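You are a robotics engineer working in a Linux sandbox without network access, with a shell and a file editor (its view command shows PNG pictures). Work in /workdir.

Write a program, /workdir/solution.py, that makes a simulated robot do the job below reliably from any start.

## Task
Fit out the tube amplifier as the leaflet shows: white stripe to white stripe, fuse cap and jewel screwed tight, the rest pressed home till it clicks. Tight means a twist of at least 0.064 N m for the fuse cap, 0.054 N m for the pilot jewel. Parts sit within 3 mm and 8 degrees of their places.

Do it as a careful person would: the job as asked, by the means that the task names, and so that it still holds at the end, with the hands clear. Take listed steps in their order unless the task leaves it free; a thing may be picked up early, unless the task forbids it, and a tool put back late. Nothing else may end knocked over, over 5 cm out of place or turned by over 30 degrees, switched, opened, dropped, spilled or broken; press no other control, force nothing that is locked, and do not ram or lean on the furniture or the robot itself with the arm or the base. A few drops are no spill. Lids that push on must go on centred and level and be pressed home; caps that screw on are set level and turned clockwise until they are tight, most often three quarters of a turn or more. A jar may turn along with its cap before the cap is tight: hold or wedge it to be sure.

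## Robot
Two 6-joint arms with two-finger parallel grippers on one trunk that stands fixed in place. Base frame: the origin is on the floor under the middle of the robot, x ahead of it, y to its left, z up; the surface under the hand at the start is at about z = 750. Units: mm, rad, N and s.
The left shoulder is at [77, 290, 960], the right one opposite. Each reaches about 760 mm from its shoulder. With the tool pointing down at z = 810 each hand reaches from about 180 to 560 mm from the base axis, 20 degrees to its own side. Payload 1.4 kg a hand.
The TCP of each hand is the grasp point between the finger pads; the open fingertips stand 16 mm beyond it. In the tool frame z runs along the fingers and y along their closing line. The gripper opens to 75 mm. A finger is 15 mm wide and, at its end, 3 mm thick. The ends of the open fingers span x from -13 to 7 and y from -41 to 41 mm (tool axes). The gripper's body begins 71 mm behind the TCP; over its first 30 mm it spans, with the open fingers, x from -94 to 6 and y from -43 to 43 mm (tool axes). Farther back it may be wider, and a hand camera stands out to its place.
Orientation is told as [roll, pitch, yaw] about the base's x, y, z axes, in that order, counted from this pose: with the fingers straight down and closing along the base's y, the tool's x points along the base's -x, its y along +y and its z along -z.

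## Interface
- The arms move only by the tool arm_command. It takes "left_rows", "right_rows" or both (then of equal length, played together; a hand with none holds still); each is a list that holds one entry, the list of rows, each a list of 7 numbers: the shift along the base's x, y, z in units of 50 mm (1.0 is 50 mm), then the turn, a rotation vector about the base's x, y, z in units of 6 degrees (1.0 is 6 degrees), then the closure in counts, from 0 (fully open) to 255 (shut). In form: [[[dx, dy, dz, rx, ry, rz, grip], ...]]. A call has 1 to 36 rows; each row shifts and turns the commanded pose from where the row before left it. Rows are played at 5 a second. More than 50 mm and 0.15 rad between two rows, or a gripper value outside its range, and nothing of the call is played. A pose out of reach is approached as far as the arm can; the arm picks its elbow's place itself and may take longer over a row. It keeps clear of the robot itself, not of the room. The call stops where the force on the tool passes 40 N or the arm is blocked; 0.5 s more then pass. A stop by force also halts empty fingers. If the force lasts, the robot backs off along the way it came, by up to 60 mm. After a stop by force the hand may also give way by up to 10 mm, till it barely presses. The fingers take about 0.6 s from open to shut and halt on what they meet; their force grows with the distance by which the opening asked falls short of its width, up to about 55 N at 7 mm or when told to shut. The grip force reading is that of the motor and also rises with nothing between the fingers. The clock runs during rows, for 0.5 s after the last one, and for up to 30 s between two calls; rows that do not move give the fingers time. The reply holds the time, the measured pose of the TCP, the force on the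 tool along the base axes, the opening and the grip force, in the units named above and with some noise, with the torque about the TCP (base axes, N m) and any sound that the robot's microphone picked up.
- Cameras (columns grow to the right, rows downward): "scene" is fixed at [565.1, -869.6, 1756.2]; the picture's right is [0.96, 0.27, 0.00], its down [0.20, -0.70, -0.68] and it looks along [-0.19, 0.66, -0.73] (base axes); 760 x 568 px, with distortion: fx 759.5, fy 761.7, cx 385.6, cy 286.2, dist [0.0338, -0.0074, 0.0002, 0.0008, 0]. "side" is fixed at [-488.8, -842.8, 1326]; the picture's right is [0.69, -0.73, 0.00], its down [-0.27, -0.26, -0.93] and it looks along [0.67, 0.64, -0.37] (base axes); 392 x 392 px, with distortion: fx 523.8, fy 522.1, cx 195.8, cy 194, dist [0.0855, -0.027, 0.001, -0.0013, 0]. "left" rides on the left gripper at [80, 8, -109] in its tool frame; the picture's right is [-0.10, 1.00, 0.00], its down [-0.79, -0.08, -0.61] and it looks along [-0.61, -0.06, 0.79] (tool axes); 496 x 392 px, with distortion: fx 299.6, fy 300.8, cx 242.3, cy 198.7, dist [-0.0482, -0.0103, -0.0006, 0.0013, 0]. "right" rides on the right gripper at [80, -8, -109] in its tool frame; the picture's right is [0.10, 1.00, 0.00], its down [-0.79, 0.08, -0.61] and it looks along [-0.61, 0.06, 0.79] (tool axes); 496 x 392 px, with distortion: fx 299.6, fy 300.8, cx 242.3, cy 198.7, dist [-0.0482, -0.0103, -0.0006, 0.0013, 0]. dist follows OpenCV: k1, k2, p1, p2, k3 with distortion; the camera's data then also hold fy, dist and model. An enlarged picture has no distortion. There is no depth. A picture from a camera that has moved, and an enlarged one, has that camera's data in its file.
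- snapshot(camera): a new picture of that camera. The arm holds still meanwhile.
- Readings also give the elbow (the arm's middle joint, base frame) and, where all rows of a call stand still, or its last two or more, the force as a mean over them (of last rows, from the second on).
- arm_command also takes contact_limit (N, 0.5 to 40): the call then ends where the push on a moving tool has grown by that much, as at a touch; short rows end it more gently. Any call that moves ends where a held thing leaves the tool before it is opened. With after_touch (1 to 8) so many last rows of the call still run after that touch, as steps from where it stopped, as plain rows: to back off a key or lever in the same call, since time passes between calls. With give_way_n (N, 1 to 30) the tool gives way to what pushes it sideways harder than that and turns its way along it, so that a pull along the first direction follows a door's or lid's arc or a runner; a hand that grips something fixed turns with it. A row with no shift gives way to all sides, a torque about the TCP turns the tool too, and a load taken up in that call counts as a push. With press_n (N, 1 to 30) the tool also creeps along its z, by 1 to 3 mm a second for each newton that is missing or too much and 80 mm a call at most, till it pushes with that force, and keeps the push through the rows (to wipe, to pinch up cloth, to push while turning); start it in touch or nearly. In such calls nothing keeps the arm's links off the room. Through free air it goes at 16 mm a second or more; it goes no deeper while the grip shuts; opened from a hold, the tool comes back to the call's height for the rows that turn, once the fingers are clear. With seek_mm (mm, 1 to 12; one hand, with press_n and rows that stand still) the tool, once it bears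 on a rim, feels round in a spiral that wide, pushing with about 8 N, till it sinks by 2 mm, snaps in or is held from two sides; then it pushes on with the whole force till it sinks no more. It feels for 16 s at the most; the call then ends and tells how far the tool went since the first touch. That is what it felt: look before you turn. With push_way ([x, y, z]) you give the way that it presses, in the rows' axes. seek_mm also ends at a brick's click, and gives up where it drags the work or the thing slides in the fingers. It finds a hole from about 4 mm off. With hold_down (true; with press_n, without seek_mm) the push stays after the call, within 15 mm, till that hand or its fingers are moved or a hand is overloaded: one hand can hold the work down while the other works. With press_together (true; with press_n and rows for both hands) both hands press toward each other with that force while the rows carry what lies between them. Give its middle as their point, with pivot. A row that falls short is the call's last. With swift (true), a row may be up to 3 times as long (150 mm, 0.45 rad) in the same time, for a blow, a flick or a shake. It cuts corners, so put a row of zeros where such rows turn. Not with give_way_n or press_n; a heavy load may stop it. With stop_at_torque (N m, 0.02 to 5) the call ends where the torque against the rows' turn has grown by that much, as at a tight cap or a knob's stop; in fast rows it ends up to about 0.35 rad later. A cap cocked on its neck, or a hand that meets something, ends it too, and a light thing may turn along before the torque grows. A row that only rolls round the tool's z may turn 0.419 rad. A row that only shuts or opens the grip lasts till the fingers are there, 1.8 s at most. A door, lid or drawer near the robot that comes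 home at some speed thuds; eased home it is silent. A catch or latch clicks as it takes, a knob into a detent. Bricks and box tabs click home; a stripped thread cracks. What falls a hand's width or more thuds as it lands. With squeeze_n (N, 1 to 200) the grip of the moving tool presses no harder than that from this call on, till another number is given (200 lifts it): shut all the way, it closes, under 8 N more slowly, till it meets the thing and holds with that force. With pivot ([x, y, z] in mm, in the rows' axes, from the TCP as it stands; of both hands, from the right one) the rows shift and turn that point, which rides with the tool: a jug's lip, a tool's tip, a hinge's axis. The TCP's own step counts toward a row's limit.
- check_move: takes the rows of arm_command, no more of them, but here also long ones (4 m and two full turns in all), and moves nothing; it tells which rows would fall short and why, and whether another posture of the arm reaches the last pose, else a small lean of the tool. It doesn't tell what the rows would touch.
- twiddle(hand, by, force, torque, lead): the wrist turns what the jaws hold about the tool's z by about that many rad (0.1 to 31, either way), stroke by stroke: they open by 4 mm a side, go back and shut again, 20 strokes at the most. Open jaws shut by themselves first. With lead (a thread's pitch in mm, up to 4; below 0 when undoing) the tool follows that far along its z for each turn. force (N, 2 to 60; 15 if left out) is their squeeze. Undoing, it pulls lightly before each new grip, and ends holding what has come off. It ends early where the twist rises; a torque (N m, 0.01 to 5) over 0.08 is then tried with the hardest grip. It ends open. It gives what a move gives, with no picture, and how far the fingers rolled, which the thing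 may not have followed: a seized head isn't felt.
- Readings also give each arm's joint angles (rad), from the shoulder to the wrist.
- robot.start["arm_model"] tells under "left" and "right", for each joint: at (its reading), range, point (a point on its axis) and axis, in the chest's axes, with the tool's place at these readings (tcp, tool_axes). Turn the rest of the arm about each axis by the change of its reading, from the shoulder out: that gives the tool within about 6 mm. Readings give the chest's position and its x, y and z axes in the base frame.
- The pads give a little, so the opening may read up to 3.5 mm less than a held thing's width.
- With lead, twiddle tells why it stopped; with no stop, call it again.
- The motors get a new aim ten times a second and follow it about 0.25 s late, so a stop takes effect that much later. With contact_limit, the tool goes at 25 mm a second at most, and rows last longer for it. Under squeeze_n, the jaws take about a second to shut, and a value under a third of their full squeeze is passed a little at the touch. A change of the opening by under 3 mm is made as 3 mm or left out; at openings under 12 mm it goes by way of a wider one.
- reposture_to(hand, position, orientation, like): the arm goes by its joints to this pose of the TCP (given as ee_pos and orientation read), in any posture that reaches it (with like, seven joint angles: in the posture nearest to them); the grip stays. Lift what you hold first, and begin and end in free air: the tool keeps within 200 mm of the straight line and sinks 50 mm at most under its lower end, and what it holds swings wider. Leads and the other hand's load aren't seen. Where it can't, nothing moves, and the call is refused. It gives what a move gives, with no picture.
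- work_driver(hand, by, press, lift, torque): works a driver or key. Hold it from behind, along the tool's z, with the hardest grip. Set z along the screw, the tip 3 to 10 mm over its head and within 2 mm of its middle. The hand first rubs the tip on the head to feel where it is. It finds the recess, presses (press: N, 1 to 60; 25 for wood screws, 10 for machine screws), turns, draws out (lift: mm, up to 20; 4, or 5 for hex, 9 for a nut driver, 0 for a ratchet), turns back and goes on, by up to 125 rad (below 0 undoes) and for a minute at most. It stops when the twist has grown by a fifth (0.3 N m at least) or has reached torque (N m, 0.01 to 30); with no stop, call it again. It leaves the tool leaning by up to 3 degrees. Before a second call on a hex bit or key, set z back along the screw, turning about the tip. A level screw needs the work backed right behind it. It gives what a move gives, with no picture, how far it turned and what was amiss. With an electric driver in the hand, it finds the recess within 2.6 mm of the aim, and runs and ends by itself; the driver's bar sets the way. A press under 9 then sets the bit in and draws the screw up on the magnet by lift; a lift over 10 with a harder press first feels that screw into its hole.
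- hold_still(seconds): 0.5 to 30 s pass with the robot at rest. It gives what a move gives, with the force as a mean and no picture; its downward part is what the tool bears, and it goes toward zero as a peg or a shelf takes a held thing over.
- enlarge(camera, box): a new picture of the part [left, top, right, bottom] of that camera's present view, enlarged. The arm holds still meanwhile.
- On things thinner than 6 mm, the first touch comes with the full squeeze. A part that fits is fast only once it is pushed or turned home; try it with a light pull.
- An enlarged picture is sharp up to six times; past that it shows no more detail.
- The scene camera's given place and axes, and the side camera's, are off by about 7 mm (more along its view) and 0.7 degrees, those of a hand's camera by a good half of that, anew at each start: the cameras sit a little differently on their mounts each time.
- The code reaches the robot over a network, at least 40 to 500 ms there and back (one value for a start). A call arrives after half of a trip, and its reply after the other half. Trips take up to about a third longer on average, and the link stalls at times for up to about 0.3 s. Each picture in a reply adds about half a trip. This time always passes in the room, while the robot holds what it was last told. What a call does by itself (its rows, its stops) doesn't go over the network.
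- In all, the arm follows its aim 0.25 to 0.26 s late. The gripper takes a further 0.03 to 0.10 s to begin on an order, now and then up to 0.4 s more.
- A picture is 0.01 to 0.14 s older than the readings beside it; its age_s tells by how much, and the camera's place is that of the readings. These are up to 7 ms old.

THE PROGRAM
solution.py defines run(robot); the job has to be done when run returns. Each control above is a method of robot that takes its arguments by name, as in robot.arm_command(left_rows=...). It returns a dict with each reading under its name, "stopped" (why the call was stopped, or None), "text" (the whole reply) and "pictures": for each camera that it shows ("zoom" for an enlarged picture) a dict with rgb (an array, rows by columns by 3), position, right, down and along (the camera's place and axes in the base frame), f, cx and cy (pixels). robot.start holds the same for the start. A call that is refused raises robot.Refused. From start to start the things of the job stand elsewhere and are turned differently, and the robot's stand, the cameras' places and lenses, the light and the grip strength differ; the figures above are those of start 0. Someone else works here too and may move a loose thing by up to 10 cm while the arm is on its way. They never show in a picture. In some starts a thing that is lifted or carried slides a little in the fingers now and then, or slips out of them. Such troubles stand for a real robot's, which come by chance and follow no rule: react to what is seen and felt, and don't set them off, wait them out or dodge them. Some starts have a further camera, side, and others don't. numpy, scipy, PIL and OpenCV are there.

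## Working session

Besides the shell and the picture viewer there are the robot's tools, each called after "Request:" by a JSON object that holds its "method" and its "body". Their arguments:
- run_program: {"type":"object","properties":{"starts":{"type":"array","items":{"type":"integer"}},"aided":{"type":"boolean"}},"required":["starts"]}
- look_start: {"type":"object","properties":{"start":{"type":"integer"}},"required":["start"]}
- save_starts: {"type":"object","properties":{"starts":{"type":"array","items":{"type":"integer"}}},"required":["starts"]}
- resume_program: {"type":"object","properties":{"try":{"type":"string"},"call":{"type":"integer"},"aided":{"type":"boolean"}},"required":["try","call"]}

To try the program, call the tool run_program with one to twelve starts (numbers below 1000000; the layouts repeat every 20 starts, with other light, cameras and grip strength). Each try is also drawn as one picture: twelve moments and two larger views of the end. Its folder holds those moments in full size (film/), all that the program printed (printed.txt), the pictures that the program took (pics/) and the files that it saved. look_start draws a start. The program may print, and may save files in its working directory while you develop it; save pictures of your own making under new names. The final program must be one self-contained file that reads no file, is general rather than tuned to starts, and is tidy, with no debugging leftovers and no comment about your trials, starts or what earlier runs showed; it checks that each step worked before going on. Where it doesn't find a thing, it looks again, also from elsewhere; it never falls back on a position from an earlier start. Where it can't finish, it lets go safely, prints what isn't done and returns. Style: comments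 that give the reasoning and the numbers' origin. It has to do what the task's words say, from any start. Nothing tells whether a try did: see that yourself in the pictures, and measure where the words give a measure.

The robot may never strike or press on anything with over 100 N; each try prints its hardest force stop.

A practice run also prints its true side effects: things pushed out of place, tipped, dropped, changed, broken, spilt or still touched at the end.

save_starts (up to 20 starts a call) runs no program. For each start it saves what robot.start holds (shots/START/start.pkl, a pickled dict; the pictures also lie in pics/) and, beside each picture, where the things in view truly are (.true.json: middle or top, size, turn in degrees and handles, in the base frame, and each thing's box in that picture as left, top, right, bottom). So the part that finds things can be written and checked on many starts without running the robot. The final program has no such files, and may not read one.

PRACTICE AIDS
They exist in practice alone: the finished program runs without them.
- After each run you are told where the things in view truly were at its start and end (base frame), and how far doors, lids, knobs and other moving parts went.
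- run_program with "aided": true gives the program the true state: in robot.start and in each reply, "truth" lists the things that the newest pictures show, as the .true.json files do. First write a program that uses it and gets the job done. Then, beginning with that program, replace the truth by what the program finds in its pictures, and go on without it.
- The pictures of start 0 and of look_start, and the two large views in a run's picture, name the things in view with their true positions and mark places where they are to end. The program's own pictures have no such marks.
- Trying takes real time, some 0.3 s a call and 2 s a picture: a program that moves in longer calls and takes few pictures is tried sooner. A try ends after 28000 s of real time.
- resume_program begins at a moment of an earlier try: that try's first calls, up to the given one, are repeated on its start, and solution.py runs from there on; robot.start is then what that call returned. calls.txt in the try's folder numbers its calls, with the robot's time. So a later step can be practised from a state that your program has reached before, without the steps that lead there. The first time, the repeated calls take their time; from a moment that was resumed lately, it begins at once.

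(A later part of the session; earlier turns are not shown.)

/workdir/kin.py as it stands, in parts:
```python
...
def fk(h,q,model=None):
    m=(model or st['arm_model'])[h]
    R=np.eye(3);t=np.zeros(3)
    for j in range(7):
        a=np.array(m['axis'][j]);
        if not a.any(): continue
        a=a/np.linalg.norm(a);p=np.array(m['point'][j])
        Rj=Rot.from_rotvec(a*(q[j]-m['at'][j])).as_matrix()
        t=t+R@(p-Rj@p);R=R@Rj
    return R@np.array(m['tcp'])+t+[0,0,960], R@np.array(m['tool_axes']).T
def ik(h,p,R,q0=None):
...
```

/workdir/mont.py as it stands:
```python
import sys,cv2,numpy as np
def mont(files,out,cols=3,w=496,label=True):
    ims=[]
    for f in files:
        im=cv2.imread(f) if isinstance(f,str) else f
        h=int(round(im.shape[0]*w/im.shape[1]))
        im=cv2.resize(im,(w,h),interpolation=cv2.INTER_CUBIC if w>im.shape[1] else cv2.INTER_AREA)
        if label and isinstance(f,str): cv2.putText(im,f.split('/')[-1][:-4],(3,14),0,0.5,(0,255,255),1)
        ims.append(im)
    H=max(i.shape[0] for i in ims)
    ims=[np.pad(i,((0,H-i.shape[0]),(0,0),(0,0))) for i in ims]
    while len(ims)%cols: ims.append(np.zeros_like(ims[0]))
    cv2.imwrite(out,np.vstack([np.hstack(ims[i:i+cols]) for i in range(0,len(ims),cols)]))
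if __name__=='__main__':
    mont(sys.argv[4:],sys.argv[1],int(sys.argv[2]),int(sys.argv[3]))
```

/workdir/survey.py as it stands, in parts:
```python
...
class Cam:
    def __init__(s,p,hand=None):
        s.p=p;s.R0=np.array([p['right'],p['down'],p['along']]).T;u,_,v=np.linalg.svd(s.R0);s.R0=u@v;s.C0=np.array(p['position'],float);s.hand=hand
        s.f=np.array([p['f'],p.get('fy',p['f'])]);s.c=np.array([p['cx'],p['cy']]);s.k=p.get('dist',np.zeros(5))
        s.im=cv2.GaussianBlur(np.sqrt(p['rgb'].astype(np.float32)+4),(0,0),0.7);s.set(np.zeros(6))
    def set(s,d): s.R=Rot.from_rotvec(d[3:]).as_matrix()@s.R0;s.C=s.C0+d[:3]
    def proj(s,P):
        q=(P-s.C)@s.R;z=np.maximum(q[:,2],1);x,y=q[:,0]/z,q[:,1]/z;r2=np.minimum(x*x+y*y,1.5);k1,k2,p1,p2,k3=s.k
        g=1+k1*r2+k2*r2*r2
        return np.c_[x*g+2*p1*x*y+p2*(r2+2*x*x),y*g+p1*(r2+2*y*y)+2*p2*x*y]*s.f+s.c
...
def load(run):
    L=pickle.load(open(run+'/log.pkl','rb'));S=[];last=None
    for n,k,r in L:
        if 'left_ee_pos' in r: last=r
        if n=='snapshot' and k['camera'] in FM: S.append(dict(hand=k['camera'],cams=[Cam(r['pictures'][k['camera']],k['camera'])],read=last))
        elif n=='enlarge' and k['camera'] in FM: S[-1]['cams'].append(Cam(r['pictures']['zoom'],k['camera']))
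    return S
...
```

```bash
mkdir -p /workdir/src; cd /workdir; cat > src/1_geometry.py <<'EOF'
"""Fit out the Club 15 tube amplifier in the order of its leaflet."""
from dataclasses import dataclass, field

import cv2
import numpy as np
from scipy.spatial.transform import Rotation

# ---------------------------------------------------------------------------------------------
# Poses are 4 x 4 matrices. A small change is six numbers: a shift (mm) and a turn (rad).
# ---------------------------------------------------------------------------------------------
UP = np.array([0.0, 0.0, 1.0])
FINGERS_DOWN = np.diag([-1.0, 1.0, -1.0])   # the tool's axes at roll, pitch and yaw zero
inv = np.linalg.inv
norm = np.linalg.norm


def turn(vector):
    return Rotation.from_rotvec(vector).as_matrix()


def pose(position=(0, 0, 0), axes=np.eye(3)):
    matrix = np.eye(4)
    matrix[:3, :3], matrix[:3, 3] = axes, position
    return matrix


def moved(matrix, step):
    """The pose shifted, and turned about its own origin; the step is in the parent's axes."""
    return pose(matrix[:3, 3] + step[:3], turn(step[3:]) @ matrix[:3, :3])


def raised(matrix, height):
    return pose(height * UP) @ matrix


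def change(start, end):
    """The step for which moved(start, step) is end."""
    spin = Rotation.from_matrix(end[:3, :3] @ start[:3, :3].T).as_rotvec()
    return np.r_[end[:3, 3] - start[:3, 3], spin]


def carry(matrix, points):
    return np.asarray(points, float) @ matrix[:3, :3].T + matrix[:3, 3]


def spread(shift, spin):
    """A covariance from standard deviations in mm and degrees (one number or three each)."""
    return np.diag(np.r_[np.broadcast_to(shift, 3), np.radians(np.broadcast_to(spin, 3))] ** 2)


def unit(vectors):
    return vectors / np.maximum(norm(vectors, axis=-1, keepdims=True), 1e-9)


class Trouble(Exception):
    """A step did not work, and the reason."""

EOF
cat > src/2_model.py <<'EOF'

# ---------------------------------------------------------------------------------------------
# What the things look like, in mm, measured with the cameras. Only shapes stand here: where
# the chassis and the parts are is found anew in the pictures. The chassis frame has its origin
# under the middle of the chassis, x toward its back, y toward the fuse end and z up.
# ---------------------------------------------------------------------------------------------
@dataclass
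class Shape:
    """A round thing that stands on z = 0."""
    drums: list                                  # (radius, foot, top): the room it takes up
    rims: list                                   # (radius, height): circles that show as edges
    walls: list = field(default_factory=list)    # (radius, foot, top): sides that show as edges

    @property
    def height(self):
        return max(top for _, _, top in self.drums)

    @property
    def radius(self):
        return max(radius for radius, _, _ in self.drums)


def post(radius, height, bore=None):
    rims = [(radius, 0), (radius, height)] + ([(bore, height)] if bore else [])
    return Shape([(radius, 0, height)], rims, [(radius, 0, height)])


@dataclass(eq=False)
class Thing:
    shape: Shape
    pose: np.ndarray


DECK = 45.0                                      # the height of the chassis' top
OCTAL, NOVAL = post(16.85, 10, 10.4), post(12.8, 14, 11.35)
FUSE_HOLDER, LAMP = post(7.4, 22, 3.7), post(5.0, 11)
SHAFT = Shape([(3, 0, 12), (6, 0, 2)], [(2.9, 11.6)], [(2.95, 2, 11.6)])
SOCKETS = {name: Thing(shape, pose((x, y, DECK))) for name, shape, x, y in (
    ("fuse holder", FUSE_HOLDER, -48, 80), ("pilot lamp", LAMP, -56, 26),
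    ("volume", SHAFT, -54, -30), ("treble", SHAFT, -54, -82), ("bass", SHAFT, -54, -134),
    ("V1", NOVAL, -8, -90), ("V2", NOVAL, -8, -30), ("V3", NOVAL, -8, 30),
    ("outer black socket", OCTAL, 44, -62), ("inner black socket", OCTAL, 44, 0),
    ("brown socket", OCTAL, 44, 62), ("blue socket", OCTAL, -26, 130))}
# The chassis and its two transformers, as lowest and highest corner.
BLOCKS = np.array([[(-75, -170, 0), (75, 170, DECK)],
                   [(6, 96, DECK), (68, 162, 106)],
                   [(13, -160, DECK), (66, -108, 92)]], float)
DECK_CORNERS = [(-74.8, -169.7, DECK), (74.7, -169.7, DECK), (74.7, 169.6, DECK), (-74.8, 169.6, DECK)]
BOARD_CORNERS = [(-104.3, -374.2, 0), (104, -374.2, 0), (104, 374.2, 0), (-104.3, 374.2, 0)]

OCTAL_BASE = (15.7, 10.5, 28.3)
SHAPES = {
    "fuse": Shape([(3.15, 0, 32)], [(3.15, 32)], [(3.15, 0, 32)]),
    "fuse cap": Shape([(11.8, 0, 21)], [(11.7, 0), (11.7, 20.1)], [(11.7, 0, 20)]),
    "jewel": Shape([(9.4, 0, 15), (7, 15, 20)], [(9.4, 0)], [(9.4, 0, 15)]),
    "knob": Shape([(10.8, 0, 17)], [(10.55, 17)], []),
    "preamp tube": Shape([(11, 0, 57)], [], [(11, 13, 45)]),
    "shield": Shape([(14.7, 0, 63)], [(14.7, 0), (5.7, 63)], [(14.7, 0, 62)]),
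    "power tube": Shape([(10, 0, 10.5), OCTAL_BASE, (16, 28, 92)], [(15.7, 10.5)], [OCTAL_BASE]),
    "rectifier": Shape([(10, 0, 10.5), OCTAL_BASE, (20, 28, 100)], [(15.7, 10.5)], [OCTAL_BASE]),
    "filter can": Shape([(10, 0, 10.5), OCTAL_BASE, (17.7, 28.3, 80)], [(17.7, 28.3)], [(17.7, 28.3, 79)]),
}
# The wooden rings in which the parts with pins, and the fuse, stand on the board.
RINGS = {"fuse": post(10, 12.7), "preamp tube": post(16, 12.8), "power tube": post(17, 10.5),
         "rectifier": post(17, 10.5), "filter can": post(17, 10.5)}

# One finger in the tool frame, y counted outward from its pad: its slanted far edge and the
# outer side of its straight near edge. These two lines are its outline for the hand camera.
FINGER_FAR = np.array([(5, -0.3, 16), (-5.15, -0.3, 16), (-19.9, 0, 0), (-39.8, 1.5, -22), (-50.5, 2.3, -33)])
FINGER_NEAR = np.array([(6, 3, 15), (6.2, 4.7, 5), (5.5, 7.4, -8), (6.3, 13.4, -25), (5.7, 21.1, -42)])
FINGER_ROOT = np.array([(6, 29, -58), (6, 0, -58), (-94, 2, -58)])
TIP = 16.0                                       # the fingertips' reach beyond the TCP


def circle(radius, height):
    """Points on a level circle, and the circle's direction at each."""
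    angle = np.linspace(0, 2 * np.pi, int(max(16, 2.5 * radius)), endpoint=False)
    out = np.c_[np.cos(angle), np.sin(angle), 0 * angle]
    return radius * out + height * UP, np.cross(UP, out)


def line(corners, pitch):
    """Points along a chain of straight lines, and the direction at each."""
    points, ways = [], []
    for start, end in zip(np.array(corners[:-1], float), np.array(corners[1:], float)):
        count = max(2, int(norm(end - start) / pitch))
        points.append(start + np.outer((np.arange(count) + 0.5) / count, end - start))
        ways.append(np.tile(unit(end - start), (count, 1)))
    return np.vstack(points), np.vstack(ways)


def joined(edges):
    return tuple(np.vstack([np.zeros((0, 3))] + [edge[k] for edge in edges]) for k in (0, 1))


def outline(thing, eye):
    """The edges that a round thing could show to an eye, hidden ones included."""
    edges = [circle(*rim) for rim in thing.shape.rims]
    x, y, _ = carry(inv(thing.pose), eye)
    for radius, foot, top in thing.shape.walls:
        if np.hypot(x, y) > 2.5 * radius:        # from right above, a wall has no outline
            for side in (1, -1):
                angle = np.arctan2(y, x) + side * np.arccos(radius / np.hypot(x, y))
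                rim = radius * np.array([np.cos(angle), np.sin(angle), 0])
                edges.append(line([rim + foot * UP, rim + top * UP], 2.5))
    points, ways = joined(edges)
    return carry(thing.pose, points), ways @ thing.pose[:3, :3].T


def hidden(points, eye, things, blocks=()):
    """Which points lie behind one of the things or blocks. Solids count 0.3 mm smaller, so
    that they don't hide their own edges."""
    covered = np.zeros(len(points), bool)
    for thing in things:
        back = inv(thing.pose)
        start = carry(back, points)
        ray = carry(back, eye) - start + 1e-9
        square, along = (ray[:, :2] ** 2).sum(1), (start[:, :2] * ray[:, :2]).sum(1)
        for radius, foot, top in thing.shape.drums:
            root = along ** 2 - square * ((start[:, :2] ** 2).sum(1) - (radius - 0.3) ** 2)
            half = np.sqrt(np.maximum(root, 0))
            ends = (np.array([[foot + 0.3], [top - 0.3]]) - start[:, 2]) / ray[:, 2]
            enter = np.maximum.reduce([(-along - half) / square, ends.min(0), 0 * half])
            leave = np.minimum.reduce([(-along + half) / square, ends.max(0), 0 * half + 1])
            covered |= leave > enter
    for low, high in blocks:
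        ends = (np.array([low + 0.4, high - 0.4])[:, None] - points) / (eye - points + 1e-9)
        covered |= ends.max(0).min(1) > np.maximum(ends.min(0).max(1), 0)
    return covered


def fingers(points, opening):
    """A finger's points placed on both fingers."""
    return [(points + (0, opening / 2, 0)) * (1, side, 1) for side in (1, -1)]

EOF
cat > src/3_vision.py <<'EOF'

# ---------------------------------------------------------------------------------------------
# Fitting a model's edges to pictures
# ---------------------------------------------------------------------------------------------
class Picture:
    BINS = 8                                     # directions that edges are sorted into

    def __init__(self, shot):
        self.rgb = shot["rgb"].astype(np.float32)
        # The square root evens out the contrast of edges in light and in shadow.
        self.tone = cv2.GaussianBlur(np.sqrt(self.rgb + 4), (0, 0), 0.7)
        self.focal = np.array([shot["f"], shot.get("fy", shot["f"])])
        self.centre = np.array([shot["cx"], shot["cy"]])
        self.dist = shot.get("dist", np.zeros(5))
        self.size = np.array(self.rgb.shape[1::-1])
        axes = Rotation.from_matrix(np.array([shot["right"], shot["down"], shot["along"]]).T)
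        self.told = pose(shot["position"], axes.as_matrix())
        self._distances = None

    def project(self, points):
        """Pixels of points given in the camera's frame."""
        depth = np.maximum(points[..., 2], 5.0)
        x, y = points[..., 0] / depth, points[..., 1] / depth
        square = np.minimum(x * x + y * y, 1.5)  # farther out, the lens formula folds back
        k1, k2, p1, p2, k3 = self.dist
        radial = 1 + square * (k1 + square * (k2 + square * k3))
        bent = np.stack([x * radial + 2 * p1 * x * y + p2 * (square + 2 * x * x),
                         y * radial + p1 * (square + 2 * y * y) + 2 * p2 * x * y], -1)
        return bent * self.focal + self.centre

    def shows(self, pixels, border=4):
        return ((pixels >= border) & (pixels < self.size - border - 1)).all(-1)

    def at(self, layer, pixels):
        index = np.clip(np.rint(pixels).astype(int), 0, self.size - 1)
        return layer[index[..., 1], index[..., 0]]

    def edge_distance(self, pixels, ways):
        """How far each pixel is from an edge that runs its way."""
        if self._distances is None:
            slopes = [cv2.Sobel(self.tone, cv2.CV_32F, dx, 1 - dx) for dx in (1, 0)]
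            best = np.hypot(*slopes).argmax(2)[..., None]
            dx, dy = (np.take_along_axis(slope, best, 2)[..., 0] for slope in slopes)
            edges = cv2.Canny((100 * dx).astype(np.int16), (100 * dy).astype(np.int16),
                              120, 240, L2gradient=True) > 0
            runs = np.arctan2(dx, -dy) * self.BINS / np.pi
            self._distances = np.stack([cv2.distanceTransform(
                (~edges | (abs((runs - k + 4) % self.BINS - 4) > 1)).astype(np.uint8), cv2.DIST_L2, 3)
                for k in range(self.BINS)], -1)
        bins = np.rint(np.arctan2(ways[..., 1], ways[..., 0]) * self.BINS / np.pi).astype(int) % self.BINS
        index = np.clip(np.rint(pixels).astype(int), 0, self.size - 1)
        return np.where(self.shows(pixels), self._distances[index[..., 1], index[..., 0], bins], 99)

    def edge_across(self, pixels, normals, reach):
        """The offset along each normal to the likeliest edge within reach, and its contrast."""
        steps = np.arange(-reach - 1, reach + 1.01, 0.5)
        profile = 0
        for beside in (-1, 0, 1):
            spots = (pixels + beside * normals[:, ::-1] * (1, -1))[:, None] + steps[:, None] * normals[:, None]
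            profile = profile + cv2.remap(self.tone, spots.astype(np.float32), None, cv2.INTER_CUBIC,
                                          borderMode=cv2.BORDER_REPLICATE) / 3
        slope = norm(profile[:, 2:] - profile[:, :-2], axis=2)
        before, here, after, steps = slope[:, :-2], slope[:, 1:-1], slope[:, 2:], steps[2:-2]
        merit = np.where((here > before) & (here >= after), np.minimum(here, 2.0), 0)
        merit *= np.exp(-0.5 * (steps / (0.6 * reach)) ** 2)
        best = np.arange(len(pixels)), merit.argmax(1)
        bend = np.minimum(before[best] - 2 * here[best] + after[best], -1e-6)
        offset = steps[best[1]] + np.clip(0.25 * (before[best] - after[best]) / bend, -0.5, 0.5)
        return offset, np.where(merit[best] > 0, here[best], 0)


@dataclass
class Fit:
    step: np.ndarray           # how the model has to be moved from the guess
    information: np.ndarray    # the inverse covariance that the pictures alone give
    share: float               # the part of the model's edges that the pictures confirm
    count: int                 # how many points of its edges were in view


def mismatch(picture, placings, points, ways, limit):
    """For each placing of the model in the camera's frame, how far its edges lie from those in
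    the picture: 0 on them, 1 at the limit (pixels) or farther."""
    axes, origins = placings[:, :3, :3].transpose(0, 2, 1), placings[:, None, :3, 3]
    pixels = picture.project(points @ axes + origins)
    ahead = picture.project((points + ways) @ axes + origins)
    return np.minimum(picture.edge_distance(pixels, ahead - pixels) / limit, 1).mean(1)


def search(views, guess, covariance):
    """A coarse step for the model. Steps are drawn from what is known of it, and the drawing
    narrows round by round to those that match best."""
    draw = np.random.default_rng(0).multivariate_normal
    mean, width, weight = np.zeros(6), 1.5 * covariance, inv(covariance)
    for limit in (12, 10, 8, 6, 5, 4, 3, 3):
        steps = draw(mean, width, 500, check_valid="ignore")
        placings = np.tile(np.eye(4), (len(steps), 1, 1))
        placings[:, :3, :3], placings[:, :3, 3] = turn(steps[:, 3:]), steps[:, :3]
        cost = 0.002 * ((steps @ weight) * steps).sum(1)
        for picture, points, ways in views:
            thin = slice(None, None, 1 + len(points) // 200)
            cost += mismatch(picture, guess @ placings, points[thin], ways[thin], limit) / len(views)
        best = steps[np.argsort(cost)[:30]]
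        mean, width = best[:10].mean(0), 1.3 * np.cov(best.T) + 0.15 * width
    return mean


def refine(views, guess, covariance, step, reaches):
    """Gauss-Newton steps that pull the model's edges onto those of the pictures."""
    weight = inv(covariance)
    for reach in reaches:
        information, pull, confirmed = np.zeros((6, 6)), np.zeros(6), []
        for picture, points, ways in views:
            arms = points @ turn(step[3:]).T
            spots = arms + step[:3]
            pixels = picture.project(carry(guess, spots))
            slopes = np.stack([picture.project(carry(guess, spots + 0.1 * axis)) - pixels
                               for axis in np.eye(3)], -1) / 0.1
            normals = unit(np.einsum("nij,nj->ni", slopes, ways @ turn(step[3:]).T))[:, ::-1] * (1, -1)
            offset, contrast = picture.edge_across(pixels, normals, reach)
            across = np.einsum("ni,nij->nj", normals, slopes)
            jacobian = np.c_[across, np.cross(arms, across)]
            # Contrast under 0.25 is grain. Edges far from the model's are other things'.
            trust = np.clip((contrast - 0.25) / 0.6, 0, 1) / (1 + (offset / (0.3 * reach)) ** 2)
            information += jacobian.T @ (trust[:, None] * jacobian)
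            pull += jacobian.T @ (trust * offset)
            confirmed += list((contrast > 0.35) & (abs(offset) < 1.0))
        step = step + np.linalg.solve(information + weight, pull - weight @ step)
    return Fit(step, information, float(np.mean(confirmed)), len(confirmed))


def fit(edges_in_view, guess, covariance, coarse=True):
    """Fits a model whose frame is guessed to lie at `guess` in the camera's.

    edges_in_view(placing) lists (picture, points, directions) for a placing of the model. The
    fit starts from the guess and from the coarse search's result, and the better one stands.
    """
    def views_at(step):
        return [view for view in edges_in_view(guess @ moved(np.eye(4), step)) if len(view[1]) >= 6]

    best = Fit(np.zeros(6), np.zeros((6, 6)), 0.0, 0)
    views = views_at(best.step)
    if not views:
        return best
    for step in [best.step] + ([search(views, guess, covariance)] if coarse else []):
        rough = refine(views, guess, covariance, step, (6, 5, 4, 3, 3))
        fine_views = views_at(rough.step)
        if fine_views:
            result = refine(fine_views, guess, covariance, rough.step, (3, 2.5, 2, 2, 2))
            best = max(best, result, key=lambda found: found.share)
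    return best

EOF
cat > src/4_arm.py <<'EOF'

# ---------------------------------------------------------------------------------------------
# The arm's geometry, and how far it stands from where it reads
# ---------------------------------------------------------------------------------------------
class Linkage:
    """One arm as robot.start describes it. Poses are in the base frame."""

    def __init__(self, start, side):
        model = start["arm_model"][side]
        chest = pose(start["chest position"], np.array(start["chest axes"]).T)
        self.joints = [j for j, axis in enumerate(model["axis"]) if any(axis)]
        self.axes = unit(np.array(model["axis"])[self.joints]) @ chest[:3, :3].T
        self.points = carry(chest, model["point"])[self.joints]
        self.rest = np.array(model["at"])[self.joints]
        self.range = np.array(model["range"])[self.joints]
        axes = Rotation.from_matrix(np.array(model["tool_axes"]).T).as_matrix()
        self.tool = chest @ pose(model["tcp"], axes)

    def forward(self, angles):
        """The tool's pose, its change with each joint, and a point on each joint's axis."""
        chain, axes, points = np.eye(4), [], []
        for axis, point, spin in zip(self.axes, self.points, turn(self.axes * (angles - self.rest)[:, None])):
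            axes.append(chain[:3, :3] @ axis)
            points.append(carry(chain, point))
            chain = chain @ pose(point - spin @ point, spin)
        tool = chain @ self.tool
        return tool, np.c_[np.cross(axes, tool[:3, 3] - points), axes].T, np.array(points)

    def solve(self, target):
        """Joint angles for a pose, and the room (rad) that the tightest joint has left."""
        angles, scale = self.rest.copy(), np.array([1, 1, 1, 200, 200, 200])   # a hand is 200 mm long
        for _ in range(40):
            tool, jacobian, _ = self.forward(angles)
            miss, jacobian = scale * change(tool, target), scale[:, None] * jacobian
            if norm(miss) < 0.2:
                return angles, min((angles - self.range[:, 0]).min(), (self.range[:, 1] - angles).min())
            step = np.linalg.solve(jacobian.T @ jacobian + 25 * np.eye(6), jacobian.T @ miss)
            angles = angles + step * min(1, 0.4 / abs(step).max())
        return angles, -1.0


class PoseError:
    """Learns the step from the tool's pose as read to its pose as seen.

    A Gaussian process: most of the step comes from the joints' zero points and from sag, which
    hold for all postures; the rest changes slowly with posture, or from move to move (play).
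    """
    ZERO, SAG = 0.035, 0.02          # rad: the readings are off by 2 to 6 degrees in all
    CHASSIS = np.diag([8, 8, 8, 0, 0, 0.03])     # how far off its first placing may be
    SLOW, SPAN = spread(1.5, 0.4), 0.6           # the part that changes over so many rad
    PLAY = spread(0.5, 0.15)

    def __init__(self, linkage):
        self.linkage = linkage
        self.looks = []              # (angles, causes, step, covariance)
        self._solved = None

    def causes(self, angles):
        tool, jacobian, points = self.linkage.forward(angles)
        # A joint sags with the lever of the hand's weight about it; 300 mm is a usual lever.
        levers = (np.cross(jacobian[3:].T, (tool[:3, 3] + points[-1]) / 2 - points) @ UP) / 300
        chassis = self.CHASSIS.copy()
        chassis[:3, 5] = chassis[5, 5] * np.cross(UP, tool[:3, 3] - self.linkage.tool[:3, 3])
        return np.c_[self.ZERO * jacobian, self.SAG * jacobian * levers, chassis]

    def shared(self, angles, causes):
        """The covariance between the step at these angles and the step at each look."""
        return np.hstack([np.zeros((6, 0))] + [
            causes @ look[1].T + self.SLOW * np.exp(-0.5 * (norm(angles - look[0]) / self.SPAN) ** 2)
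            for look in self.looks])

    def add(self, angles, step, covariance):
        # A look in nearly the same posture replaces the older one.
        self.looks = [look for look in self.looks if norm(look[0] - angles) > 0.05][-59:]
        self.looks.append((angles, self.causes(angles), step, covariance))
        table = np.vstack([self.shared(*look[:2]) for look in self.looks])
        for k, look in enumerate(self.looks):
            table[6 * k:6 * k + 6, 6 * k:6 * k + 6] += look[3] + self.PLAY
        self._solved = inv(table)

    def predict(self, angles):
        """The step to expect at these joint angles, and its covariance."""
        causes = self.causes(angles)
        covariance = causes @ causes.T + self.SLOW + self.PLAY
        if not self.looks:
            return np.zeros(6), covariance
        shared = self.shared(angles, causes)
        gain = shared @ self._solved
        return gain @ np.concatenate([look[2] for look in self.looks]), covariance - gain @ shared.T

EOF
cat > t.py <<'EOF'
# measure transformers roughly by triangulating corners picked from two views
from survey import *
S=load('runs/005_start10');D=pickle.load(open('tmp/D.pkl','rb'))
from mont import mont
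ims=[]
B=[((398,76,805),(460,142,866)),((405,-180,805),(458,-128,852))]
for i,j in ((14,0),(15,0),(11,0),(5,0),(6,0),(2,0)):
    c=S[i]['cams'][j];c.set(D[i]);im=cv2.resize((np.sqrt(c.p['rgb'][...,::-1]/255.)*255).astype(np.uint8),None,fx=2,fy=2,interpolation=cv2.INTER_CUBIC)
    for lo,hi in B:
        P=np.array([[x,y,z] for x in (lo[0],hi[0]) for y in (lo[1],hi[1]) for z in (lo[2],hi[2])],float);u=(c.proj(P)*2+.5).astype(int)
        for a in range(8):
            for b in (1,2,4):
                if not a&b: cv2.line(im,tuple(u[a]),tuple(u[a|b]),(0,255,0),1)
    k=0 if i>8 else 1;m=c.proj(np.array([np.mean(B[k],0)]))[0]*2;x,y=int(np.clip(m[0]-200,0,592)),int(np.clip(m[1]-160,0,464))
    ims.append(im[y:y+320,x:x+400])
mont(ims,'tmp/a.png',3,500)
EOF
python3 t.py
```

```text
(no output)
```

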